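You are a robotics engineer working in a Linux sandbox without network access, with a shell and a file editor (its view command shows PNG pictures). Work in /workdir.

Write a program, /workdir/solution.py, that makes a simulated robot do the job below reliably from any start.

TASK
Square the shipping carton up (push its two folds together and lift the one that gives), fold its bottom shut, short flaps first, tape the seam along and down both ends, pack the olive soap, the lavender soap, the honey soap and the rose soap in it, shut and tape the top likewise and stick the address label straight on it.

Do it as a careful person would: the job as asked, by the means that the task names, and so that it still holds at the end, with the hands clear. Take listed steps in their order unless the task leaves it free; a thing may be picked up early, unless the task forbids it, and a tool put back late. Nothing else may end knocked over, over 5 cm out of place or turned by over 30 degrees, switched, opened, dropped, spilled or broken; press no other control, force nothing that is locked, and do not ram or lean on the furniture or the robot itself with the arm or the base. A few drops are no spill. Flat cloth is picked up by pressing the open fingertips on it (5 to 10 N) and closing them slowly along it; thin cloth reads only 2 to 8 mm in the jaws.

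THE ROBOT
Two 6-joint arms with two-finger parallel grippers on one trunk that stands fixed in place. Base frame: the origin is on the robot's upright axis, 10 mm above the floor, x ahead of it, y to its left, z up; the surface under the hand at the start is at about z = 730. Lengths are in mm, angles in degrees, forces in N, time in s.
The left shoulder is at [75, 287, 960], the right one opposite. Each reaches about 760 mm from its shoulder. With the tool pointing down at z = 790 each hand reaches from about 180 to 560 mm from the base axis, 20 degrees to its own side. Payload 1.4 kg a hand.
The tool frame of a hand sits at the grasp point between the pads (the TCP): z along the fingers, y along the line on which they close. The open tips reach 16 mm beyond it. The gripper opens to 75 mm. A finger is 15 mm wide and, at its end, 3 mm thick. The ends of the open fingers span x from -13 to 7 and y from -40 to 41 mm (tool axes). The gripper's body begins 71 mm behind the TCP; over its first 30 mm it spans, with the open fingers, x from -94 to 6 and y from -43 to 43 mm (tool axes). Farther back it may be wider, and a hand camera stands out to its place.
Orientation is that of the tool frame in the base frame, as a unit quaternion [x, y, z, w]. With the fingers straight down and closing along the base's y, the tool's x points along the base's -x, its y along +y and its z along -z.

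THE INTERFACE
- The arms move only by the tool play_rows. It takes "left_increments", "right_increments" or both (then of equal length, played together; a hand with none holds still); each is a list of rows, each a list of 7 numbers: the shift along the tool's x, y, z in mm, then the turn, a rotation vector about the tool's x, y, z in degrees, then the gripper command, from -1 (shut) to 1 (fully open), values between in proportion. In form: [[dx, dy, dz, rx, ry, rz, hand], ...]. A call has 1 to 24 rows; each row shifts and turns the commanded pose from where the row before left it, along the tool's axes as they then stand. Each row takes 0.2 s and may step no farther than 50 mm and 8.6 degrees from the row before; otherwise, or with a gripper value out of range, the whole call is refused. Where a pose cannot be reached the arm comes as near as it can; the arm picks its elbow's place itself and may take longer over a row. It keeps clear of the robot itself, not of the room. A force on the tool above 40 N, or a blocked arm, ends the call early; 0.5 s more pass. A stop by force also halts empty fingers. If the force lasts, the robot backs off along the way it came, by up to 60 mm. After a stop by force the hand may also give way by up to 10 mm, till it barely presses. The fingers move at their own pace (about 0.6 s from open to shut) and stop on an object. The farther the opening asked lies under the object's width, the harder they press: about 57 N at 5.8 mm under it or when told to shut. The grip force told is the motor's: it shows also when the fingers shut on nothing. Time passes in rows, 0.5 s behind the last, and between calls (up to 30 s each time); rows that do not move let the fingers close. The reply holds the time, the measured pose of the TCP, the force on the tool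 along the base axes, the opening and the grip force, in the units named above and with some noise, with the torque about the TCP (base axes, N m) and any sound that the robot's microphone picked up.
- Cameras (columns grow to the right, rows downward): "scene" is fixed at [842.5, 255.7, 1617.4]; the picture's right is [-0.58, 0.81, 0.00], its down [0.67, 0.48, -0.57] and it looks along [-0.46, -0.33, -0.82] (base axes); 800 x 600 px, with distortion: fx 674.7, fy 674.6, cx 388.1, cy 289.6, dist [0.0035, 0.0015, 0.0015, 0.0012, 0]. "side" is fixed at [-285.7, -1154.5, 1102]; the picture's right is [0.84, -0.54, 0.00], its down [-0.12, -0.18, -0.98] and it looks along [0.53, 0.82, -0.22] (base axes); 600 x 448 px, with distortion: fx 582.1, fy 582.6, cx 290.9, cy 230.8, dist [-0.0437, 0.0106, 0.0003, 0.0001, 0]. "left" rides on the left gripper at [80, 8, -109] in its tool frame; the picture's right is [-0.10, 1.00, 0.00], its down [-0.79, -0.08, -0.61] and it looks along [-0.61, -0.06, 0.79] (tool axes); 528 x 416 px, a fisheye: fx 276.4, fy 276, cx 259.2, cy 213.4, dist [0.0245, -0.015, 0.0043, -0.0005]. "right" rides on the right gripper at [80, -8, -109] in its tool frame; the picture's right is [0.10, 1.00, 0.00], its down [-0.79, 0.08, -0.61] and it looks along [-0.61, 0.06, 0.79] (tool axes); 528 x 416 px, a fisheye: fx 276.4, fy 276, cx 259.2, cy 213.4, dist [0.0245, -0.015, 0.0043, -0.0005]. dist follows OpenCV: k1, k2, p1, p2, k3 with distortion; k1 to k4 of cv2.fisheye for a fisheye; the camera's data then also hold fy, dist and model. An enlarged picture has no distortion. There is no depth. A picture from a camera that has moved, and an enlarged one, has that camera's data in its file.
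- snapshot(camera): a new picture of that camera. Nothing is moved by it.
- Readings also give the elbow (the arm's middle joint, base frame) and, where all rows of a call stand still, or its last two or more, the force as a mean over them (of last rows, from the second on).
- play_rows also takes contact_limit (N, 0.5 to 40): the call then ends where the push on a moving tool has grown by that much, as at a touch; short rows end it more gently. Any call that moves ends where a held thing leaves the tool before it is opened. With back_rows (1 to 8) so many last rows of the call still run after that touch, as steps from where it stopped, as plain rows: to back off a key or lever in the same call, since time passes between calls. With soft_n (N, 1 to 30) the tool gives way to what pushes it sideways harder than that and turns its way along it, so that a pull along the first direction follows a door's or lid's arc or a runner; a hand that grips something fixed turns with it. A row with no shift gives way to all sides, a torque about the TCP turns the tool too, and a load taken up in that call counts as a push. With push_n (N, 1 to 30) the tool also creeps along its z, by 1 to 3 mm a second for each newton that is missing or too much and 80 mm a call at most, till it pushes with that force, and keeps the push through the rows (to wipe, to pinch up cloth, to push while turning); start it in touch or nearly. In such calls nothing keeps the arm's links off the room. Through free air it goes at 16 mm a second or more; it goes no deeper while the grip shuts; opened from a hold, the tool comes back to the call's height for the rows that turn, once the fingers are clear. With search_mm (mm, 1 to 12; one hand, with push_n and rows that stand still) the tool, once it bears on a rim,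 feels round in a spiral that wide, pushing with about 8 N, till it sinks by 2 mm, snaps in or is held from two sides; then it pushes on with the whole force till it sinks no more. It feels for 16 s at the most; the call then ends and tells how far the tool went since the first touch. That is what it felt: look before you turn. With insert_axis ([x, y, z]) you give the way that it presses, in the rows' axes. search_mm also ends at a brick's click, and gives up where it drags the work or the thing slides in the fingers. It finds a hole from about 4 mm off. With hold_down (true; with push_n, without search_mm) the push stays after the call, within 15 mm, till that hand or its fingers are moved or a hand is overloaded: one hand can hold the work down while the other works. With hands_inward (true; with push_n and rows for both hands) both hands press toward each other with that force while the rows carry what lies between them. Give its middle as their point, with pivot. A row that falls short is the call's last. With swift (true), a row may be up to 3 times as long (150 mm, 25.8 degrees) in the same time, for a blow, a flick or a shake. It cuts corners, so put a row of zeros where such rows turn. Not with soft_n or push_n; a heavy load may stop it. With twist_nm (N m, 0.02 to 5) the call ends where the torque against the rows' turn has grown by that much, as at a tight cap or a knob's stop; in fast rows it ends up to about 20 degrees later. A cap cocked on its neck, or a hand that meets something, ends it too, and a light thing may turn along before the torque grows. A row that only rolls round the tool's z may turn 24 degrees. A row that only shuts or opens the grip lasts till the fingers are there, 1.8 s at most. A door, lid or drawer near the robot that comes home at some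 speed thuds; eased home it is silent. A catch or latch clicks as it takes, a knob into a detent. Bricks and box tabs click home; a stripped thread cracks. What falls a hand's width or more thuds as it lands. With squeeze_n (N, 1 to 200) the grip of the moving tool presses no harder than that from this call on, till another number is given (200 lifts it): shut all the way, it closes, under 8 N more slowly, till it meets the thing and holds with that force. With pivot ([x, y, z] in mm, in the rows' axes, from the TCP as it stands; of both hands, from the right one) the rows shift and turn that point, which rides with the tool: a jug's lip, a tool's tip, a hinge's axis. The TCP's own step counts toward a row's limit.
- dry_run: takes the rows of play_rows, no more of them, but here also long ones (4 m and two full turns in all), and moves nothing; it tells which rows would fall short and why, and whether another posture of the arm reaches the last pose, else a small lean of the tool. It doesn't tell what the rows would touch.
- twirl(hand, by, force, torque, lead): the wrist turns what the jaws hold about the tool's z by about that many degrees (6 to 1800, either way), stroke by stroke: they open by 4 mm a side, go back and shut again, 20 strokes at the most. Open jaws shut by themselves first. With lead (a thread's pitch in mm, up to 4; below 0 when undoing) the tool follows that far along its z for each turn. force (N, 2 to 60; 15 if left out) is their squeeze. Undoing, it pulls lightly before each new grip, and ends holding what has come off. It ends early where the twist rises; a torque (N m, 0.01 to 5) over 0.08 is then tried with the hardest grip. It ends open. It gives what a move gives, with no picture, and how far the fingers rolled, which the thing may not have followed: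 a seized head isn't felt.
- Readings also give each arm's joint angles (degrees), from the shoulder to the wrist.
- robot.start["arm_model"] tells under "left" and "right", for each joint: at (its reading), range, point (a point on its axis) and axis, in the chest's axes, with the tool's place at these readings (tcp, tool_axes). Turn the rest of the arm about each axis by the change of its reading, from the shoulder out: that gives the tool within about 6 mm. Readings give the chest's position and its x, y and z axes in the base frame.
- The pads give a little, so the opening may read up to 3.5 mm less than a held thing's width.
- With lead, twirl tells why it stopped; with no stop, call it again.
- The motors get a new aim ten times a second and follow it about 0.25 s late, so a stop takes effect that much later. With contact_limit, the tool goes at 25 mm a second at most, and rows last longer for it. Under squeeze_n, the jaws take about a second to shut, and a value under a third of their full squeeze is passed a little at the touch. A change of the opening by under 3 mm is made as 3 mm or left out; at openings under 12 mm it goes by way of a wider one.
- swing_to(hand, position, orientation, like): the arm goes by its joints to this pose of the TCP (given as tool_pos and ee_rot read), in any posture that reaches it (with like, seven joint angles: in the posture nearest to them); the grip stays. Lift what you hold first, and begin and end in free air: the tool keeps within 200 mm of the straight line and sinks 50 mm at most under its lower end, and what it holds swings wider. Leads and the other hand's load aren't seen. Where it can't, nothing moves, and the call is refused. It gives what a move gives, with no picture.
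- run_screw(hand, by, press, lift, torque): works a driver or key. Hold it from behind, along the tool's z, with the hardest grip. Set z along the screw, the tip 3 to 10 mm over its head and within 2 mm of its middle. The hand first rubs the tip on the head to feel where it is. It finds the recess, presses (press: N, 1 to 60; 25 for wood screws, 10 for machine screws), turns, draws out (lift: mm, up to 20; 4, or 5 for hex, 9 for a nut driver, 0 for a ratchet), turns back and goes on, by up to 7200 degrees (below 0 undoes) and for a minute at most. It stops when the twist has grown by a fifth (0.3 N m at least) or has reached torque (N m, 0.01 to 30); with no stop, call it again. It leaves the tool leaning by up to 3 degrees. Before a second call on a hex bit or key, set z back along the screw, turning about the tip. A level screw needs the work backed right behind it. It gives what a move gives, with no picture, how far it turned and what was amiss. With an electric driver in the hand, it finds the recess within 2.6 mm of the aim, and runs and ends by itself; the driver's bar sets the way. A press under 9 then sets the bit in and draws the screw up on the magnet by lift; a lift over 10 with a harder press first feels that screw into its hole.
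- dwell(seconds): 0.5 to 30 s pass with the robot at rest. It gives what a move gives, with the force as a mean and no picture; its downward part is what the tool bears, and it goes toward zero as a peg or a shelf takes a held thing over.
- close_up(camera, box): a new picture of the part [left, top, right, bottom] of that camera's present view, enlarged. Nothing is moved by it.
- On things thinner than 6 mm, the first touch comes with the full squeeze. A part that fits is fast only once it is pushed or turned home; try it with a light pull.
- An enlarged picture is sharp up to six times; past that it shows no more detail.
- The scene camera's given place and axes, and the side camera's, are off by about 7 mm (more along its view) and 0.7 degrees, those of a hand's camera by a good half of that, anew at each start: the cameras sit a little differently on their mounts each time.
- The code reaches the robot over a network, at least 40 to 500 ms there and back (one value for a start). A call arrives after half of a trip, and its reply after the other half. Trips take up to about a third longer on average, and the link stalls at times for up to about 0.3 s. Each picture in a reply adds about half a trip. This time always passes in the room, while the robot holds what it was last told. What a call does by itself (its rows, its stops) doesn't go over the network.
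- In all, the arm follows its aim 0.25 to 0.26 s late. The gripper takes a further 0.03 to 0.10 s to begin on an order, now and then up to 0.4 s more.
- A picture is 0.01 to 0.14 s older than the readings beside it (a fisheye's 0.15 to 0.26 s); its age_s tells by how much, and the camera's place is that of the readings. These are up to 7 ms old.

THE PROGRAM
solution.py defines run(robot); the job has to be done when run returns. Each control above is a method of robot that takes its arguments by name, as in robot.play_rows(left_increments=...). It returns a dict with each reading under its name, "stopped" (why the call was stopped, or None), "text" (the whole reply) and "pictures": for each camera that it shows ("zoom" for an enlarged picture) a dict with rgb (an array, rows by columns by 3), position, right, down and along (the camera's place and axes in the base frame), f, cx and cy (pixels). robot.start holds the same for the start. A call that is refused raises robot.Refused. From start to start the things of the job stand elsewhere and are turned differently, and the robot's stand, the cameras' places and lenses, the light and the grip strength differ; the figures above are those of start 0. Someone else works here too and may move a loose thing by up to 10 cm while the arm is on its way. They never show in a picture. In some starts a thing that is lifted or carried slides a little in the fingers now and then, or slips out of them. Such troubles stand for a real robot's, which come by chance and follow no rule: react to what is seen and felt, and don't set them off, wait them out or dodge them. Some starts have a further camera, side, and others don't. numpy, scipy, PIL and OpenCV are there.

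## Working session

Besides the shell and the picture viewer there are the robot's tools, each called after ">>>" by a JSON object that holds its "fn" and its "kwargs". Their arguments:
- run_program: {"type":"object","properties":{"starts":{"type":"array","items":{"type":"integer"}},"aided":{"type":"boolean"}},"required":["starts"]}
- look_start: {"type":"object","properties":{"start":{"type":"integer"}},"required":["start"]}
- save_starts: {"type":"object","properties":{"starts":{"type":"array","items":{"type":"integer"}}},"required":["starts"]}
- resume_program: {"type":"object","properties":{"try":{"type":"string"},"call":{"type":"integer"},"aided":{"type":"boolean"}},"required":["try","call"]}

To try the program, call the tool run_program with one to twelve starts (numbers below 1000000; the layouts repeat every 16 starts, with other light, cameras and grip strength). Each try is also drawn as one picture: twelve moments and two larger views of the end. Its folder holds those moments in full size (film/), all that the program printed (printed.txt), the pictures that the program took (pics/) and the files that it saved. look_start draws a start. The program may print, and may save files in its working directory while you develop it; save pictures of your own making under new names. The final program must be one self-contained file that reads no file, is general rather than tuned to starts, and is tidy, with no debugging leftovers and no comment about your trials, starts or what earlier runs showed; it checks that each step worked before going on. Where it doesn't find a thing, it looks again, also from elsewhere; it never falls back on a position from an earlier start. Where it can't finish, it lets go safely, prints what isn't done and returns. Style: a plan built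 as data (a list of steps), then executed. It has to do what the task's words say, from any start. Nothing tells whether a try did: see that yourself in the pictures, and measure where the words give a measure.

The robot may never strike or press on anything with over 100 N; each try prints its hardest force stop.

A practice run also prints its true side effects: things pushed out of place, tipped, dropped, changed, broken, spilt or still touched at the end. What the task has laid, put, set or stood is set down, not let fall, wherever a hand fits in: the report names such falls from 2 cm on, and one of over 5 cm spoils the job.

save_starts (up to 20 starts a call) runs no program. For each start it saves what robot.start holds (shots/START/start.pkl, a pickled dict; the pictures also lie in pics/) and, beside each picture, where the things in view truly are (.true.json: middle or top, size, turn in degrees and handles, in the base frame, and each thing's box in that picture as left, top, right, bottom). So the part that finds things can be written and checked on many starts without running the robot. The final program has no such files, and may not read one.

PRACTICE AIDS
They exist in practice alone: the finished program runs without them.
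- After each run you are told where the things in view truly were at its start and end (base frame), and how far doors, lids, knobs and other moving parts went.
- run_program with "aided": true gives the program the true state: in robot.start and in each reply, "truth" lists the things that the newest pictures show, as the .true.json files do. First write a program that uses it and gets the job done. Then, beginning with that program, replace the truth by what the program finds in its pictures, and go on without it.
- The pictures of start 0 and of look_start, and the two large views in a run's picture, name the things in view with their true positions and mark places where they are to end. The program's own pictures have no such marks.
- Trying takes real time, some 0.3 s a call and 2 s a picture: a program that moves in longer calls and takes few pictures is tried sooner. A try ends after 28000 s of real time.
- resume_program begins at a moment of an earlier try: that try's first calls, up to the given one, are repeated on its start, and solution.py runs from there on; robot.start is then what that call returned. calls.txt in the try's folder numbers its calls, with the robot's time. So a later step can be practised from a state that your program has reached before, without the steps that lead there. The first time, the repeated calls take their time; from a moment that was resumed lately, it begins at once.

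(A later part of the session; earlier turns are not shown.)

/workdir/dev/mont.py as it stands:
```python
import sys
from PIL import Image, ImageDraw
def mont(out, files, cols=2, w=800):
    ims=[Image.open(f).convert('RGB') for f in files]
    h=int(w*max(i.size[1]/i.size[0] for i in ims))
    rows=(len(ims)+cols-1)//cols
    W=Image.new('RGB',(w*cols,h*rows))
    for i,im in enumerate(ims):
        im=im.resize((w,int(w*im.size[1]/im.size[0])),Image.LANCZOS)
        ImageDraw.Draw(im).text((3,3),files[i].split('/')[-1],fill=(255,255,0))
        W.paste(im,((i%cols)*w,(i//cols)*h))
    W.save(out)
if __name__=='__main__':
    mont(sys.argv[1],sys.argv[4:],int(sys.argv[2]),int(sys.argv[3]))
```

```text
truly, at the end (base frame, mm): shipping carton middle [486.0, -141.0, 790.0], turned -50.0 degrees; olive soap middle [472.0, -226.0, 766.0], turned -52.0 degrees; shipping carton inside top [427.0, -190.0, 750.0], turned -50.0 degrees; lavender soap middle [397.0, -143.0, 766.0], turned -49.0 degrees; honey soap middle [469.0, -229.0, 799.0], turned -49.0 degrees; rose soap middle [401.0, -146.0, 799.0], turned 131.0 degrees; address label middle [441.0, -146.0, 837.0], turned -139.0 degrees; shipping carton back top flap middle [401.0, -219.0, 835.0], turned to 90.2 degrees (shut 90.0, open 0.0); shipping carton back wall middle [372.0, -244.0, 790.0], turned to 92.6 degrees (shut 90.0, open 0.0); shipping carton right top flap middle [475.0, -250.0, 832.0], turned to 89.9 degrees (shut 90.0, open 0.0); shipping carton left top flap middle [383.0, -135.0, 832.0], turned to 89.9 degrees (shut 90.0, open 0.0); shipping carton front top flap middle [457.0, -165.0, 835.0], turned to 90.2 degrees (shut 90.0, open 0.0); shipping carton left wall middle [358.0, -106.0, 790.0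], turned to 87.4 degrees (shut 90.0, open 0.0); shipping carton right wall middle [500.0, -278.0, 790.0], turned to 87.4 degrees (shut 90.0, open 0.0); shipping carton back bottom flap middle [401.0, -219.0, 744.0], turned to 90.0 degrees (shut 90.0, open 0.0); shipping carton right bottom flap middle [475.0, -250.0, 748.0], turned to 89.7 degrees (shut 90.0, open 0.0)
truly, parts that move: shipping carton left bottom flap turns from 90 (shut) to 0 (open) degrees: 0 at the start, 0 to 118.9 on the way, 89.7 at the end; shipping carton front bottom flap turns from 90 (shut) to 0 (open) degrees: 0 at the start, -1.7 to 90.3 on the way, 90 at the end; shipping carton left wall turns from 90 (shut) to 0 (open) degrees: 2 at the start, 2 to 135 on the way, 87.4 at the end; shipping carton back bottom flap turns from 90 (shut) to 0 (open) degrees: 0 at the start, -5.4 to 90.3 on the way, 90 at the end; shipping carton left top flap turns from 90 (shut) to 0 (open) degrees: 0 at the start, 0 to 101 on the way, 89.9 at the end; shipping carton front top flap turns from 90 (shut) to 0 (open) degrees: 0 at the start, -1.7 to 90.3 on the way, 90.2 at the end; shipping carton back wall turns from 90 (shut) to 0 (open) degrees: 178 at the start, 45 to 178 on the way, 92.6 at the end; shipping carton right bottom flap turns from 90 (shut) to 0 (open) degrees: -0 at the start, -0 to 130.8 on the way, 89.7 at the end
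The carton is packed, taped and labelled.

start 248: the program ran to its end; ended at 1336 s after 708 calls; force stops 0; side effects: none; picture: runs/107_start248/film.png
truly, at the start (base frame, mm): shipping carton middle [393.0, -225.0, 750.0], turned -97.0 degrees; olive soap middle [328.0, -25.0, 765.0], turned -4.0 degrees; shipping carton inside top [354.0, -220.0, 827.0], turned -97.0 degrees; lavender soap middle [314.0, 105.0, 765.0], turned 53.0 degrees; honey soap middle [452.0, -41.0, 765.0], turned -11.0 degrees; rose soap middle [459.0, 60.0, 765.0], turned -23.0 degrees; address label middle [564.0, -20.0, 823.0], turned -97.0 degrees; shipping carton left bottom flap middle [318.0, -180.0, 757.0], turned to 0.0 degrees (shut 90.0, open 0.0); shipping carton front bottom flap middle [310.0, -214.0, 750.0], turned to 0.0 degrees (shut 90.0, open 0.0); shipping carton left wall middle [397.0, -190.0, 757.0], turned to 2.0 degrees (shut 90.0, open 0.0); shipping carton back bottom flap middle [291.0, -363.0, 759.0], turned to 0.0 degrees (shut 90.0, open 0.0); shipping carton back wall middle [374.0, -374.0, 759.0], turned to 178.0 degrees (shut 90.0, open 0.0); shipping carton left top flap middle [477.0, -201.0, 757.0], turned to 0.0 degrees (shut 90.0, open 0.0); shipping carton front top flap middle [476.0, -236.0, 750.0], turned to 0.0 degrees (shut 90.0, open 0.0); shipping carton right bottom flap middle [290.0, -398.0, 753.0], turned to -0.0 degrees (shut 90.0, open 0.0); shipping carton right wall middle [369.0, -409.0, 753.0], turned to 2.0 degrees (shut 90.0, open 0.0)
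truly, at the end (base frame, mm): shipping carton middle [482.0, -139.0, 796.0], turned -54.0 degrees; olive soap middle [472.0, -221.0, 772.0], turned 127.0 degrees; shipping carton inside top [420.0, -184.0, 756.0], turned -54.0 degrees; lavender soap middle [402.0, -142.0, 772.0], turned -54.0 degrees; honey soap middle [464.0, -225.0, 805.0], turned -53.0 degrees; rose soap middle [403.0, -139.0, 805.0], turned 130.0 degrees; address label middle [374.0, -187.0, 843.0], turned -143.0 degrees; shipping carton back top flap middle [393.0, -212.0, 841.0], turned to 90.2 degrees (shut 90.0, open 0.0); shipping carton back wall middle [362.0, -235.0, 796.0], turned to 92.6 degrees (shut 90.0, open 0.0); shipping carton right top flap middle [464.0, -247.0, 838.0], turned to 89.9 degrees (shut 90.0, open 0.0); shipping carton left top flap middle [380.0, -126.0, 838.0], turned to 89.9 degrees (shut 90.0, open 0.0); shipping carton front top flap middle [451.0, -162.0, 841.0], turned to 90.2 degrees (shut 90.0, open 0.0); shipping carton right wall middle [488.0, -277.0, 796.0], turned to 87.4 degrees (shut 90.0, open 0.0); shipping carton back bottom flap middle [393.0, -212.0, 750.0], turned to 90.0 degrees (shut 90.0, open 0.0); shipping carton left wall middle [356.0, -97.0, 796.0], turned to 87.4 degrees (shut 90.0, open 0.0); shipping carton right bottom flap middle [464.0, -247.0, 754.0], turned to 89.7 degrees (shut 90.0, open 0.0)
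truly, parts that move: shipping carton left bottom flap turns from 90 (shut) to 0 (open) degrees: 0 at the start, 0 to 115.3 on the way, 89.7 at the end; shipping carton front bottom flap turns from 90 (shut) to 0 (open) degrees: 0 at the start, -1.9 to 90.3 on the way, 90 at the end; shipping carton left wall turns from 90 (shut) to 0 (open) degrees: 2 at the start, 2 to 134.9 on the way, 87.4 at the end; shipping carton back bottom flap turns from 90 (shut) to 0 (open) degrees: 0 at the start, -5.2 to 90.3 on the way, 90 at the end; shipping carton back wall turns from 90 (shut) to 0 (open) degrees: 178 at the start, 45.1 to 178 on the way, 92.6 at the end; shipping carton left top flap turns from 90 (shut) to 0 (open) degrees: 0 at the start, 0 to 101 on the way, 89.9 at the end; shipping carton front top flap turns from 90 (shut) to 0 (open) degrees: 0 at the start, -2.5 to 90.3 on the way, 90.2 at the end; shipping carton right bottom flap turns from 90 (shut) to 0 (open) degrees: -0 at the start, -0 to 127.6 on the way, 89.7 at the end
Could not move the soaps out of the way: stopped in row 3 (left hand): the held thing left the tool; the commanded pose is now the measured one
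Could not pack soap 4 of 4: stopped in row 3 (left hand): the held thing left the tool; the commanded pose is now the measured one
Could not pack soap 4 of 4: stopped in row 6 (left hand): the held thing left the tool; the commanded pose is now the measured one
The carton is packed, taped and labelled.

start 249: the program ran to its end; ended at 1125 s after 602 calls; force stops 0; side effects: none; picture: runs/107_start249/film.png
truly, at the start (base frame, mm): olive soap middle [471.0, 233.0, 748.0], turned -67.0 degrees; shipping carton inside top [427.0, 37.0, 810.0], turned -77.0 degrees; lavender soap middle [287.0, 339.0, 748.0], turned -73.0 degrees; honey soap middle [432.0, 400.0, 748.0], turned 10.0 degrees; rose soap middle [332.0, 203.0, 748.0], turned -107.0 degrees; address label middle [553.0, 299.0, 806.0], turned -77.0 degrees; shipping carton left bottom flap middle [380.0, 62.0, 740.0], turned to 0.0 degrees (shut 90.0, open 0.0); shipping carton front bottom flap middle [384.0, 27.0, 733.0], turned to 0.0 degrees (shut 90.0, open 0.0); shipping carton back bottom flap middle [419.0, -119.0, 742.0], turned to 0.0 degrees (shut 90.0, open 0.0); shipping carton left wall middle [458.0, 81.0, 740.0], turned to 2.0 degrees (shut 90.0, open 0.0); shipping carton right bottom flap middle [431.0, -152.0, 736.0], turned to -0.0 degrees (shut 90.0, open 0.0); shipping carton back wall middle [501.0, -99.0, 742.0], turned to 178.0 degrees (shut 90.0, open 0.0); shipping carton left top flap middle [536.0, 99.0, 740.0], turned to 0.0 degrees (shut 90.0, open 0.0); shipping carton right wall middle [509.0, -134.0, 736.0], turned to 2.0 degrees (shut 90.0, open 0.0); shipping carton front top flap middle [548.0, 66.0, 733.0], turned to 0.0 degrees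 (shut 90.0, open 0.0); shipping carton back top flap middle [582.0, -80.0, 742.0], turned to 0.0 degrees (shut 90.0, open 0.0)
truly, at the end (base frame, mm): shipping carton middle [532.0, -102.0, 779.0], turned -56.0 degrees; olive soap middle [503.0, -187.0, 755.0], turned 124.0 degrees; shipping carton inside top [468.0, -145.0, 739.0], turned -56.0 degrees; lavender soap middle [451.0, -99.0, 755.0], turned -54.0 degrees; honey soap middle [515.0, -189.0, 788.0], turned 123.0 degrees; rose soap middle [447.0, -97.0, 788.0], turned 125.0 degrees; address label middle [417.0, -148.0, 826.0], turned -146.0 degrees; shipping carton back top flap middle [440.0, -172.0, 824.0], turned to 90.2 degrees (shut 90.0, open 0.0); shipping carton back wall middle [408.0, -194.0, 779.0], turned to 92.6 degrees (shut 90.0, open 0.0); shipping carton right top flap middle [510.0, -210.0, 821.0], turned to 89.9 degrees (shut 90.0, open 0.0); shipping carton left top flap middle [430.0, -86.0, 821.0], turned to 89.9 degrees (shut 90.0, open 0.0); shipping carton front top flap middle [500.0, -123.0, 824.0], turned to 90.2 degrees (shut 90.0, open 0.0); shipping carton right wall middle [533.0, -240.0, 779.0], turned to 87.4 degrees (shut 90.0, open 0.0); shipping carton back bottom flap middle [440.0, -172.0, 733.0], turned to 90.0 degrees (shut 90.0, open 0.0); shipping carton left wall middle [407.0, -55.0, 779.0], turned to 87.4 degrees (shut 90.0, open 0.0); shipping carton right bottom flap middle [510.0, -210.0, 737.0], turned to 89.7 degrees (shut 90.0, open 0.0)
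truly, parts that move: shipping carton left bottom flap turns from 90 (shut) to 0 (open) degrees: 0 at the start, 0 to 117.1 on the way, 89.7 at the end; shipping carton front bottom flap turns from 90 (shut) to 0 (open) degrees: 0 at the start, -1.8 to 90.3 on the way, 90 at the end; shipping carton back bottom flap turns from 90 (shut) to 0 (open) degrees: 0 at the start, -4.5 to 90.3 on the way, 90 at the end; shipping carton left wall turns from 90 (shut) to 0 (open) degrees: 2 at the start, 2 to 135 on the way, 87.4 at the end; shipping carton right bottom flap turns from 90 (shut) to 0 (open) degrees: -0 at the start, -0 to 129.1 on the way, 89.7 at the end; shipping carton back wall turns from 90 (shut) to 0 (open) degrees: 178 at the start, 45 to 178 on the way, 92.6 at the end; shipping carton left top flap turns from 90 (shut) to 0 (open) degrees: 0 at the start, 0 to 101 on the way, 89.9 at the end; shipping carton right wall turns from 90 (shut) to 0 (open) degrees: 2 at the start, 2 to 135 on the way, 87.4 at the end
The carton is packed, taped and labelled.

start 250: the program ran to its end; ended at 1188 s after 608 calls; force stops 0; side effects: none; picture: runs/107_start250/film.png
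truly, at the start (base frame, mm): shipping carton middle [398.0, -245.0, 742.0], turned -115.0 degrees; olive soap middle [323.0, 4.0, 757.0], turned 177.0 degrees; shipping carton inside top [362.0, -228.0, 819.0], turned -115.0 degrees; lavender soap middle [365.0, 193.0, 757.0], turned 164.0 degrees; honey soap middle [459.0, -22.0, 757.0], turned 159.0 degrees; rose soap middle [482.0, 115.0, 757.0], turned 111.0 degrees; address label middle [583.0, 9.0, 815.0], turned -120.0 degrees; shipping carton left bottom flap middle [341.0, -179.0, 748.0], turned to 0.0 degrees (shut 90.0, open 0.0); shipping carton front bottom flap middle [322.0, -209.0, 742.0], turned to 0.0 degrees (shut 90.0, open 0.0); shipping carton left wall middle [413.0, -213.0, 748.0], turned to 2.0 degrees (shut 90.0, open 0.0); shipping carton back bottom flap middle [258.0, -344.0, 751.0], turned to 0.0 degrees (shut 90.0, open 0.0); shipping carton left top flap middle [485.0, -247.0, 748.0], turned to 0.0 degrees (shut 90.0, open 0.0); shipping carton front top flap middle [474.0, -281.0, 742.0], turned to 0.0 degrees (shut 90.0, open 0.0); shipping carton back wall middle [333.0, -380.0, 751.0], turned to 178.0 degrees (shut 90.0, open 0.0); shipping carton right bottom flap middle [246.0, -377.0, 744.0], turned to -0.0 degrees (shut 90.0, open 0.0); shipping carton right wall middle [318.0, -412.0, 744.0], turned to 2.0 degrees (shut 90.0, open 0.0)
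truly, at the end (base frame, mm): shipping carton middle [478.0, -155.0, 787.0], turned -53.0 degrees; olive soap middle [463.0, -242.0, 764.0], turned 127.0 degrees; shipping carton inside top [417.0, -201.0, 748.0], turned -53.0 degrees; lavender soap middle [395.0, -162.0, 764.0], turned 128.0 degrees; honey soap middle [466.0, -247.0, 797.0], turned 126.0 degrees; rose soap middle [401.0, -155.0, 797.0], turned -51.0 degrees; address label middle [433.0, -160.0, 835.0], turned -142.0 degrees; shipping carton back top flap middle [390.0, -229.0, 833.0], turned to 90.2 degrees (shut 90.0, open 0.0); shipping carton back wall middle [359.0, -252.0, 787.0], turned to 92.6 degrees (shut 90.0, open 0.0); shipping carton right top flap middle [461.0, -263.0, 829.0], turned to 89.9 degrees (shut 90.0, open 0.0); shipping carton left top flap middle [376.0, -143.0, 829.0], turned to 89.9 degrees (shut 90.0, open 0.0); shipping carton front top flap middle [448.0, -177.0, 833.0], turned to 90.2 degrees (shut 90.0, open 0.0); shipping carton right wall middle [485.0, -293.0, 787.0], turned to 87.4 degrees (shut 90.0, open 0.0); shipping carton left wall middle [352.0, -114.0, 787.0], turned to 87.4 degrees (shut 90.0, open 0.0); shipping carton back bottom flap middle [390.0, -229.0, 742.0], turned to 90.0 degrees (shut 90.0, open 0.0); shipping carton right bottom flap middle [461.0, -263.0, 746.0], turned to 89.7 degrees (shut 90.0, open 0.0)
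truly, parts that move: shipping carton left bottom flap turns from 90 (shut) to 0 (open) degrees: 0 at the start, 0 to 116.6 on the way, 89.7 at the end; shipping carton front bottom flap turns from 90 (shut) to 0 (open) degrees: 0 at the start, -1.8 to 90.3 on the way, 90 at the end; shipping carton left wall turns from 90 (shut) to 0 (open) degrees: 2 at the start, 2 to 134.5 on the way, 87.4 at the end; shipping carton back bottom flap turns from 90 (shut) to 0 (open) degrees: 0 at the start, -6.1 to 90.3 on the way, 90 at the end; shipping carton left top flap turns from 90 (shut) to 0 (open) degrees: 0 at the start, 0 to 101 on the way, 89.9 at the end; shipping carton front top flap turns from 90 (shut) to 0 (open) degrees: 0 at the start, -1.4 to 90.3 on the way, 90.2 at the end; shipping carton back wall turns from 90 (shut) to 0 (open) degrees: 178 at the start, 45.5 to 178 on the way, 92.6 at the end; shipping carton right bottom flap turns from 90 (shut) to 0 (open) degrees: -0 at the start, -0 to 128.5 on the way, 89.7 at the end
Could not pack soap 4 of 4: stopped in row 3 (left hand): the held thing left the tool; the commanded pose is now the measured one
The carton is packed, taped and labelled.

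start 251: the program ran to its end; ended at 1264 s after 614 calls; force stops 0; side effects: none; picture: runs/107_start251/film.png
truly, at the start (base frame, mm): shipping carton middle [442.0, -265.0, 745.0], turned -53.0 degrees; olive soap middle [426.0, -40.0, 760.0], turned 149.0 degrees; shipping carton inside top [411.0, -289.0, 822.0], turned -53.0 degrees; lavender soap middle [389.0, 200.0, 760.0], turned -176.0 degrees; honey soap middle [569.0, 176.0, 760.0], turned 146.0 degrees; rose soap middle [340.0, 56.0, 760.0], turned -107.0 degrees; address label middle [612.0, 9.0, 818.0], turned -130.0 degrees; shipping carton left bottom flap middle [357.0, -285.0, 752.0], turned to 0.0 degrees (shut 90.0, open 0.0); shipping carton left wall middle [421.0, -237.0, 752.0], turned to 2.0 degrees (shut 90.0, open 0.0); shipping carton front bottom flap middle [375.0, -315.0, 745.0], turned to 0.0 degrees (shut 90.0, open 0.0); shipping carton left top flap middle [485.0, -189.0, 752.0], turned to 0.0 degrees (shut 90.0, open 0.0); shipping carton front top flap middle [509.0, -214.0, 745.0], turned to 0.0 degrees (shut 90.0, open 0.0); label feeder middle [641.0, -15.0, 781.0], turned -130.0 degrees; shipping carton back bottom flap middle [466.0, -435.0, 754.0], turned to 0.0 degrees (shut 90.0, open 0.0); shipping carton back wall middle [533.0, -384.0, 754.0], turned to 178.0 degrees (shut 90.0, open 0.0)
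truly, at the end (base frame, mm): shipping carton middle [551.0, -85.0, 791.0], turned -54.0 degrees; olive soap middle [532.0, -167.0, 767.0], turned -53.0 degrees; shipping carton inside top [489.0, -131.0, 751.0], turned -54.0 degrees; lavender soap middle [470.0, -79.0, 767.0], turned 125.0 degrees; honey soap middle [537.0, -160.0, 800.0], turned 127.0 degrees; rose soap middle [474.0, -77.0, 800.0], turned 125.0 degrees; address label middle [612.0, 9.0, 818.0], turned -130.0 degrees; shipping carton back top flap middle [455.0, -162.0, 860.0], turned to 52.7 degrees (shut 90.0, open 0.0); shipping carton back wall middle [430.0, -180.0, 791.0], turned to 92.0 degrees (shut 90.0, open 0.0); shipping carton right top flap middle [533.0, -193.0, 834.0], turned to 88.6 degrees (shut 90.0, open 0.0); shipping carton left top flap middle [448.0, -72.0, 834.0], turned to 88.6 degrees (shut 90.0, open 0.0); shipping carton front top flap middle [527.0, -103.0, 860.0], turned to 52.6 degrees (shut 90.0, open 0.0); shipping carton back bottom flap middle [461.0, -157.0, 745.0], turned to 90.0 degrees (shut 90.0, open 0.0); shipping carton right wall middle [557.0, -223.0, 791.0], turned to 88.0 degrees (shut 90.0, open 0.0); shipping carton left wall middle [424.0, -42.0, 791.0], turned to 88.0 degrees (shut 90.0, open 0.0); shipping carton right bottom flap middle [533.0, -193.0, 749.0], turned to 89.7 degrees (shut 90.0, open 0.0)
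truly, parts that move: shipping carton left bottom flap turns from 90 (shut) to 0 (open) degrees: 0 at the start, 0 to 129.7 on the way, 89.7 at the end; shipping carton left wall turns from 90 (shut) to 0 (open) degrees: 2 at the start, 2 to 134.9 on the way, 88 at the end; shipping carton front bottom flap turns from 90 (shut) to 0 (open) degrees: 0 at the start, -1.9 to 90.3 on the way, 90 at the end; shipping carton left top flap turns from 90 (shut) to 0 (open) degrees: 0 at the start, 0 to 101 on the way, 88.6 at the end; shipping carton front top flap turns from 90 (shut) to 0 (open) degrees: 0 at the start, -1.2 to 90.3 on the way, 52.6 at the end; shipping carton back bottom flap turns from 90 (shut) to 0 (open) degrees: 0 at the start, -5.6 to 90.3 on the way, 90 at the end; shipping carton back wall turns from 90 (shut) to 0 (open) degrees: 178 at the start, 45.1 to 178 on the way, 92 at the end; shipping carton back top flap turns from 90 (shut) to 0 (open) degrees: 0 at the start, -1.9 to 90.3 on the way, 52.7 at the end
Could not tape the top: stopped in row 17 (right hand): the held thing left the tool; the commanded pose is now the measured one
Could not tape the top: no hand can move the gun
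Could not tape the top: no hand can move the gun
Could not tape the top: no hand can move the gun
Could not tape the top: no hand can move the gun
Could not tape the top: no hand can move the gun
Could not tape the top: no hand can move the gun
Could not tape the top: no hand can move the gun
Not done: tape the top; lay the tape gun aside; stick the label on; smooth the label down; put the tape gun back
```

```bash
cd /workdir; for s in 241 245 251; do ls runs/107_start$s; ls runs/107_start$s/film | tail -4; ls runs/107_start$s/pics | tail -5; done; cat src/g_gun.py
```

```text
calls.txt
film
film.png
pics
printed.txt
solution.py
08_361s.png
09_473s.png
10_593s.png
11_710s.png
404_right.png
407_right.json
407_right.png
411_right.json
411_right.png
calls.txt
film
film.png
pics
printed.txt
solution.py
08_636s.png
09_752s.png
10_884s.png
11_1019s.png
483_right.png
487_right.json
487_right.png
490_right.json
490_right.png
calls.txt
film
film.png
pics
printed.txt
solution.py
08_817s.png
09_958s.png
10_1124s.png
11_1264s.png
661_right.png
664_right.json
664_right.png
668_right.json
668_right.png


# ---------------------------------------------------------------- handling the tape gun

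ROLLER, GUN_MIDDLE = vec(220, -33, 29), vec(100, 10, 27)  # in the gun's frame
GUN_BALLS = np.array([(x, 0, 29, 20) for x in (-60, -25, 10, 45)] + [(195, -15, 29, 32)]
                     + [(115 + 30 * cs(a), 25 + 30 * sn(a), 29, 36) for a in range(0, 360, 60)])
GUN_PARTS = [*GUN_RED, *GUN_ROLL, *drum(ROLLER[:2], 12, 3, 55), block(HERE, (40, -20, 0), (150, 40, 3)),
             block(HERE, (150, -35, 0), (205, 0, 3))]
GUN_PLATE = np.array([(40, -18, 0), (226, -38, 0), (146, 40, 0), (40, 40, 0)], float)
GUN_WEB = block(pose((160, 55, 0), rotv(Z * -56)), (0, -1, 5), (104, 1, 53))
GUN_LOOKS = [(red_look, GUN_RED + drum((115, 25), 36, 4, 8)), (orange_look, GUN_ROLL + [GUN_WEB])]
GUN_STANCES = [HERE, shift(0, 0, 21) @ turn(Y, -4) @ turn(X, 180) @ shift(0, 0, -29),  # on its plate, its hub or either edge
               shift(0, 0, 37) @ turn(Y, -21) @ turn(X, -90), shift(0, 0, 20) @ turn(Y, -6.6) @ turn(X, 90)]
GUN_CORNERS = np.vstack([corners(solid) for solid in GUN_PARTS])
HUB = np.array([(115, 25, 54) + 36.5 * level(a) for a in range(0, 360, 10)])
HANDLE = np.array(list(product((-72, 49), (-10.5, 10.5), (20, 38))))  # its edges are rounded
GUN_GRASP = pose((32, 0, 25), rotv(Y * -20) @ axes(-Z, -Y))
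TIPPED = [rotv(X * -90), rotv(Y * 15) @ rotv(X * -90), rotv(X * -35), rotv(X * 35)]  # it then sinks onto its edge, or its plate


def gun_grasps():
    """The poses in which a hand fits round the gun's handle, roller or roll, and how much each is disliked."""
    holds = [((x, 0, 29), across, (32 - x) / 20) for x in (-50, -30, -12, 14, 32) for across in (Y, Z)]
    holds += [(ROLLER, Z, 6)] + [(ROLLER + up * Z, level(a), 8 + abs(a - 35) / 10) for up in (-12, 12) for a in range(-10, 111, 15)]
    holds += [((115, 25, 29) + 38 * level(a), Z, 4) for a in range(0, 360, 45)]
    grasps = np.array([touching(at, rotv(across * angle) @ axes(np.cross(across, X + Z), way * across), (0, 0, 2))
                       for at, across, _ in holds for way in (-1, 1) for angle in range(0, 360, 9)])
    own = opened(FINGERS, 75, PALM)
    fits = (distance(carried(grasps, own[:, :3]), GUN_PARTS) - own[:, 3]).min(1) > 7
    return grasps[fits], np.repeat([dislike for *_, dislike in holds], 80)[fits]


SLIDING_GRASPS, SLIDING_DISLIKES = gun_grasps()


def pick_marks(rig, guns):
    """How easily the right hand comes down on the gun's handle, in each of some places."""
    low = guns @ GUN_GRASP
    return Room(rig.table, rig.solids("gun")).ease("right", np.stack([shift(0, 0, 60) @ low, low], 1), 60)


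def hold_gun(hand, held):
    hand.take("gun", held, 4.2, GUN_MIDDLE, GUN_BALLS)


def gun_seat(view, tool):
    """The gun's pose in the tool's axes, by its red hub or, if it has slid far out, by its handle; None where neither shows."""
    def seat(values):
        return inv(GUN_GRASP) @ turn(Y, values[1], GUN_GRASP[:3, 3]) @ turn(Z, values[2], GUN_GRASP[:3, 3]) @ shift(values[0])

    layer = evidence(view, lambda *tint: 2 * np.maximum(red_look(*tint), 0) - 1)
    for parts, slides in (([HUB], [0]), ([HUB, HANDLE], [25, 55, 85])):
        fits = [fit([view], [[layer]], lambda v: [[apply(tool @ seat(v), part) for part in parts]], (far, 0, 0), (4, 4, 3), 25)
                for far in slides]
        values, shown, amiss = max(fits, key=lambda found: found[1] - found[2])
        log_held(JOB[0], view, values, shown, amiss)
        if shown > 0.35 and amiss < 0.2:
            return seat(np.minimum(values, (130, 17, 90)))  # the table takes up any more droop as it is laid down
    return None


def see_held_gun(job):
    """See how the gun sits in the fingers; tells whether that is still much as it was taken."""
    hand = job.rig["right"]
    check(hand.width > 15, "the tape gun is not in the fingers")
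    view = job.look("right")
    seat = gun_seat(view, view.place @ inv(hand.mount @ hand.mount_error))
    if seat is not None:
        hold_gun(hand, seat)
    job.gun_amiss = seat is None or hand.width > 27 or sum(apart(inv(seat), GUN_GRASP)) > 28
    return not job.gun_amiss


def fallen_gun(scene, views, middle):
    """The pose of the gun near a point, however it lies, and the shares of its outline that speak for and against it."""
    layers = [scene.layers("gun", views, look, middle) for look, _ in GUN_LOOKS]
    layers[0] = [np.maximum(layer, evidence(view, red_look)) for view, layer in zip(views, layers[0])]  # nothing else is so red
    windows = [(Window(view, layer, middle, 300), np.array([corners(solid) for solid in solids]))
               for own, (_, solids) in zip(layers, GUN_LOOKS) for view, layer in zip(views, own)]

    def inside(gun):
        return np.concatenate([[0]] + [window.cover(apply(gun, parts), [apply(gun, GUN_PLATE)]) for window, parts in windows])

    def likeness(gun):
        return inside(gun).sum()

    guns = []
    for stance in GUN_STANCES:
        stance = pose(-apply(stance, GUN_MIDDLE) * (1, 1, 0)) @ stance
        shapes = [([np.maximum(layer, -0.2) for layer in own], moved(solids, stance)) for own, (_, solids) in zip(layers, GUN_LOOKS)]
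        starts = [search(views, shapes, (30, 50), scene.rig.table, np.add.outer(middle[:2], (-200, 200)), yaws)
                  for yaws in np.arange(0, 360, 10).reshape(12, -1)]
        for start in sorted(starts, key=lambda T: -likeness(T @ stance))[:3]:
            guns.append(slid(start, climb(lambda v: likeness(slid(start, v) @ stance), (0, 0, 0), (10, 10, 8), 5)) @ stance)
    gun = max(guns, key=likeness)
    return gun, np.maximum(inside(gun), 0).mean(), np.mean(inside(gun) < -0.5)


def see_gun(job):
    """Find the gun. After a mishap it may have fallen, and lie anywhere and in any way."""
    scene = job.scene
    if not job.attempt and not job.gun_amiss:
        job.see("gun", ["right"])
        return scene["gun"]
    job.gun_amiss = True
    for _ in range(4):
        middle, points, views = apply(scene["gun"], GUN_MIDDLE), apply(scene["gun"], GUN_BALLS[:, :3]), []
        for _ in range(2):
            views.append(job.watch(SIDES, points, 68, 350, views))
        gun, shown, amiss = fallen_gun(scene, views, middle)
        log_fit(scene, "gun", views, scene["gun"], gun, shown, amiss)
        if shown < 0.15 or amiss > shown / 2:
            views += job.overview()
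            red = [np.maximum(layer, 0) for layer in scene.layers("gun", views, red_look)]
            gun = search(views, [(red, GUN_RED)], (35, 51), job.rig.table, ((100, 1000), (-950, 400)))
        scene.note("gun", gun)
        if shown > 0.25 and amiss < shown / 4 and np.linalg.norm(apply(gun, GUN_MIDDLE) - middle) < 90:
            return gun
    raise Trouble("the tape gun is not to be made out")


def gun_room(job, guns):
    """How far the gun keeps off other things in each of some poses, and how far its heavy part lies inside the table's edges."""
    balls = carried(guns, GUN_BALLS[:, :3])
    return (distance(balls, job.rig.solids("gun")) - GUN_BALLS[:, 3]).min(1), job.scene.inland(balls[:, 2:]).min(1)


def gun_on_table(rig, middle, R):
    gun = touching(middle, R, GUN_MIDDLE)
    return shift(0, 0, rig.table - apply(gun, GUN_CORNERS)[:, 2].min()) @ gun


def gun_stages(job, start, goal):
    """Poses into which the gun might be slid, turned or tipped, and how much is left to do from each to a goal."""
    middle, aim = apply(start, GUN_MIDDLE), apply(goal, GUN_MIDDLE)
    yaw, wanted = heading(start[:, 0]), heading(goal[:, 0])
    spots = [*np.linspace(middle, aim, 3), *(middle + far * level(way) for far in (80, 170) for way in range(0, 360, 45))]
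    attitudes = [rotv(Z * -yaw) @ start[:3, :3]] + (TIPPED if start[2, 2] < 0.5 else [])
    stages = np.array([gun_on_table(job.rig, spot, rotv(Z * (yaw + by)) @ attitude) for spot, by, attitude
                       in product(spots, (0, wanted - yaw, -120, -90, -60, -30, 30, 60, 90, 120), attitudes)][1:])
    middles = stages @ pose(GUN_MIDDLE)
    clear, inland = gun_room(job, stages)
    return stages, (np.linalg.norm(middles[:, :2, 3] - aim[:2], axis=1) / 12 + np.abs(wrap(yaws_of(stages) - wanted)) / 6
                    + 30 * np.arccos(np.clip(stages[:, 2, 2], -1, 1)) + np.maximum(from_base("right", middles) - 430, 0) / 12
                    + wanting(clear, 10, 80) + wanting(inland, -20, 60))


def skids(start, places):
    """How far the gun's heavy part goes sideways on the way to each of some places. Led by the roller, it only trails."""
    heel = vec(80, 10, 29)
    along = (places + start)[:, :3, :3] @ (ROLLER - heel)
    return np.abs(np.cross(along, carried(places, [heel])[:, 0] - apply(start, heel))[:, 2]) / (np.linalg.norm(along, axis=1) + 1)


def gun_way(job, goals, dislike):
    """The hand, its path and the gun's new pose, to bring the gun to the best of some goals or nearer to it; else None."""
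    rig, start = job.rig, job.scene["gun"]
    room, choices = Room(rig.table, rig.solids("gun")), []
    stages, rest = gun_stages(job, start, goals[dislike.argmin()])
    low = start @ SLIDING_GRASPS
    downs = np.stack([shift(0, 0, 60) @ low, low], 1)
    for places, dislikes in ((goals, dislike - dislike.min()), (stages, rest - rest.min())):
        places, dislikes = places[dislikes < 100], dislikes[dislikes < 100]
        tipping = np.abs(places[:, 2, :3] - start[2, :3]).max(1) > 0.05  # only the handle gives hold enough for that
        foremost = np.where(tipping, 50, np.where((skids(start, places) > 12) & (abs(start[2, 2]) > 0.5), 200, 300))
        for side in SIDES:
            first = room.ease(side, downs, 75) - 99 * (np.abs(low[:, 2, 1]) > 0.1)
            liked = first - SLIDING_DISLIKES - 8 * low[:, 2, 2]
            for k in np.flatnonzero(first > 3)[::1 + (first > 3).sum() // 60]:
                last = room.ease(side, (places @ SLIDING_GRASPS[k])[:, None], 75) - 99 * (SLIDING_GRASPS[k, 0, 3] > foremost)
                costs = dislikes - liked[k] + np.maximum(0, first[k] - last)
                choices += [(costs[j], side, k, places[j]) for j in np.flatnonzero(last > 3)]
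        for _, side, k, place in sorted(choices, key=lambda choice: choice[0])[:400]:
            middles = [blend(start @ pose(GUN_MIDDLE), place @ pose(GUN_MIDDLE), s) for s in np.linspace(0, 1, 7)]
            guns = np.array([gun_on_table(rig, T[:3, 3], T[:3, :3]) for T in middles])
            path = np.array([downs[k, 0], *guns @ SLIDING_GRASPS[k], place @ SLIDING_GRASPS[k] @ shift(0, 0, -80)])
            clear = all(gaps.min() > min(gaps[0] - 4, gaps[-1] - 4, 8) for gaps in gun_room(job, guns))
            if clear and room.ease(side, [path], 75)[0] > 1:
                log('  slide', side[0], I(apply(place, GUN_MIDDLE)), I(logr(place[:3, :3])), 'at', I(SLIDING_GRASPS[k][:3, 3]), 'tilt', round(math.degrees(math.acos(-low[k, 2, 2]))))
                return side, path, place
    return None


def slide_gun(job, goals, dislike):
    rig, way = job.rig, gun_way(job, goals, dislike)
    if not way:
        job.gun_amiss = True
        return job.rake("gun", [GUN_MIDDLE, (10, 0, 29), (-45, 0, 29), ROLLER])
    side, path, place = way
    job.approach({side: path}, 75)
    if not job.gun_amiss and (inv(job.scene["gun"]) @ path[1])[0, 3] < 100:  # from farther forward its handle does not show
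        job.confirm(side, "gun")
    rig.move({side: path[1]}, speed=60)
    rig.grip({side: 0})
    DEV(job, 'slide', [side], path[1][:3, 3], 420)
    check(rig[side].width > 15, "the tape gun is not in the fingers")
    rig.move({side: path[2:-1]}, speed=80, spin=30)
    DEV(job, 'slid', [side], path[-2][:3, 3], 420)
    job.scene.note("gun", place)
    rig.grip({side: 75})
    rig.move({side: path[-1]}, speed=80)


def docks(job):
    """Places round the gun's own from which the right hand can take it as the taping needs, and how much each is disliked."""
    moves = np.array(list(product(range(-120, 121, 30), range(-90, 91, 30), range(-20, 81, 10))))
    places = np.array([slid(job.sites["gun"], move) for move in moves])
    clear, inland = gun_room(job, places)
    return places, (np.abs(moves) @ (0.03, 0.03, 0.05) + 3 * wanting(pick_marks(job.rig, places), 10, 22)
                    + wanting(clear, 15, 90) + wanting(inland, 0, 40))


def take_gun(job):
    """Take the gun as the taping needs it; where it does not lie so that the wrist can, turn it first."""
    rig, hand, scene = job.rig, job.rig["right"], job.scene
    if hand.holds == "gun":
        return
    for least in (8, *[3] * 8):
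        job.sites.setdefault("gun", see_gun(job))
        if scene["gun"][2, 2] > 0.9 and pick_marks(rig, scene["gun"][None])[0] > least:
            break
        slide_gun(job, *docks(job))
    else:
        raise Trouble("the tape gun does not come within reach")
    job.hover("right", "gun", GUN_GRASP, 60)
    rig.move({"right": scene["gun"] @ GUN_GRASP}, speed=80)
    rig.grip({"right": 0})
    check(17 < hand.width < 27, "the tape gun is not in the fingers")
    job.sites.setdefault("dock", scene["gun"])
    scene.forget("gun")
    hold_gun(hand, inv(GUN_GRASP))
    rig.move({"right": shift(0, 0, 70) @ hand.goal}, speed=80)
    check(see_held_gun(job), "the tape gun has slid in the fingers")


def put_gun_down(job):
    rig, hand, place = job.rig, job.rig["right"], job.sites["dock"]
    see_held_gun(job)
    rig.travel("right", shift(0, 0, 70) @ place @ inv(hand.held))
    see_held_gun(job)
    low = place @ inv(hand.held)
    rig.move({"right": shift(0, 0, 15) @ low}, speed=80)
    rig.move({"right": low}, speed=30)
    hand.release()
    rig.move({"right": low})
    rig.grip({"right": 60})
    rig.move({"right": shift(0, 0, 60) @ low})
    job.scene.note("gun", place)
    job.scene.find("gun", [job.look("right")], place)


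def secure_gun(job):
    """Pick the gun up and lay it aside, if it has fallen."""
    if job.gun_amiss:
        take_gun(job)
        put_gun_down(job)


def return_gun(job):
    """Leave the gun as it was found."""
    moves, middle = np.array(list(product((0, -15, 15), (0, -15, 15), (0, -7, 7)))), pose(GUN_MIDDLE)
    home = job.sites["gun"] @ middle
    for allowed in (20, 24, 28, 32, 36, 40):
        if np.all(apart(see_gun(job) @ middle, home) < vec(1, 0.5) * allowed):
            return
        slide_gun(job, np.array([slid(home, move) for move in moves]) @ inv(middle), np.abs(moves) @ (0.3, 0.3, 0.6))
    raise Trouble("the tape gun does not lie as it did")
```

```bash
cd /workdir; python3 dev/mont.py dev/m.png 3 660 runs/107_start241/film/11* runs/107_start245/film/11* runs/107_start251/film/11* runs/107_start241/pics/411_right.png runs/107_start245/pics/490_right.png runs/107_start251/pics/668_right.png; for s in 241 245 251; do grep -n -i "left the tool\|thud" runs/107_start$s/calls.txt | head; done; tail -5 runs/107_start241/calls.txt | cut -c1-200; grep -n "def rake" -A42 src/e_job.py
```

```text
365 695.0 s dwell
366 695.1 s snapshot
367 704.5 s play_rows
368 705.3 s play_rows
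369 709.9 s play_rows
126:    def rake(self, name, points):
127-        """Draw a thing that no hand can take toward the robot, with shut fingertips set down behind one of its points."""
128-        rig, place = self.rig, self.scene[name]
129-        outline = np.vstack([corners(solid) for solid in rig.things[name]])
130-        itself, others = Room(rig.table, rig.things[name]), Room(rig.table, rig.solids(name))
131-        for brush, veer, point, side, behind in product((0, 4), (0, -20, 20, -40, 40, -65, 65), apply(place, points), SIDES,
132-                                                        range(35, 96, 10)):
133-            way = level(heading(point - ARM_BASE[side]) + veer)
134-            before, after = (distance(outline - far * way, rig.solids(name)).min() for far in (0, 70))
135-            if after < min(before, 5) or self.scene.inland(point - 90 * way) < 10:
136-                continue
137-            paths = np.array([shift(*(point + far * way)[:2], rig.table + up)
138-                              for far, up in ((behind, 80), (behind, 14), (-50, 14), (-35, 14), (-35, 80))]) @ RAKES[:, None]
139-            paths = paths[inverse(side, paths[:, 1])[1] > 2]
140-            marks = np.minimum(itself.ease(side, paths[:, :2]) + brush, others.ease(side, paths))
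141-            if marks.max(initial=0) > 3:
142-                path = paths[np.where(marks > 3, marks - 30 * paths[:, 0, 2, 2], -99).argmax()]
143-                log('  rake', side[0], I(point), veer, behind, 'tilt', round(math.degrees(math.acos(-path[0, 2, 2]))))
144-                self.approach({side: path}, 0)
145-                rig.move({side: path[1:]}, speed=60)
146-                DEV(self, 'raked', [side], point, 420)
147-                return self.scene.note(name, pose(-70 * way) @ place)
148-        raise Trouble(f"no hand can move the {name}")
149-
150-    def note_tube(self, lying, shear):
151-        self.lying, self.shear = pose((*lying[:2, 3], self.rig.table), rotv(Z * heading(lying[:3, 0]))), shear
152-        self.rig.things["carton"] = tube_solids(self.lying, shear)
153-
154-    def note_box(self, box=None, flaps=None, shear=None):
155-        self.box = self.box if box is None else box
156-        self.flaps = self.flaps if flaps is None else list(flaps)
157-        self.shear = shear or self.shear
158-        self.rig.things["carton"] = carton_solids(self.box, self.rim, self.flaps, self.shear)
159-
160-    def see_carton(self, sides=SIDES, worked=(), doubt=lambda: False):
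161-        """Find the carton again, lying or standing, and the angles of the flaps that were worked on."""
162-        views = []
163-        for allowed in (0.12, 0.2, 0.3):
164-            before = self.lying if self.box is None else self.box
165-            if self.box is None:
166-                points = np.vstack([corners(solid) for solid in tube_solids(self.lying, self.shear)])
167-                views.append(self.watch(sides, points, 55, 420, views, -0.4 * self.lying[:3, 1]))
168-            else:
```

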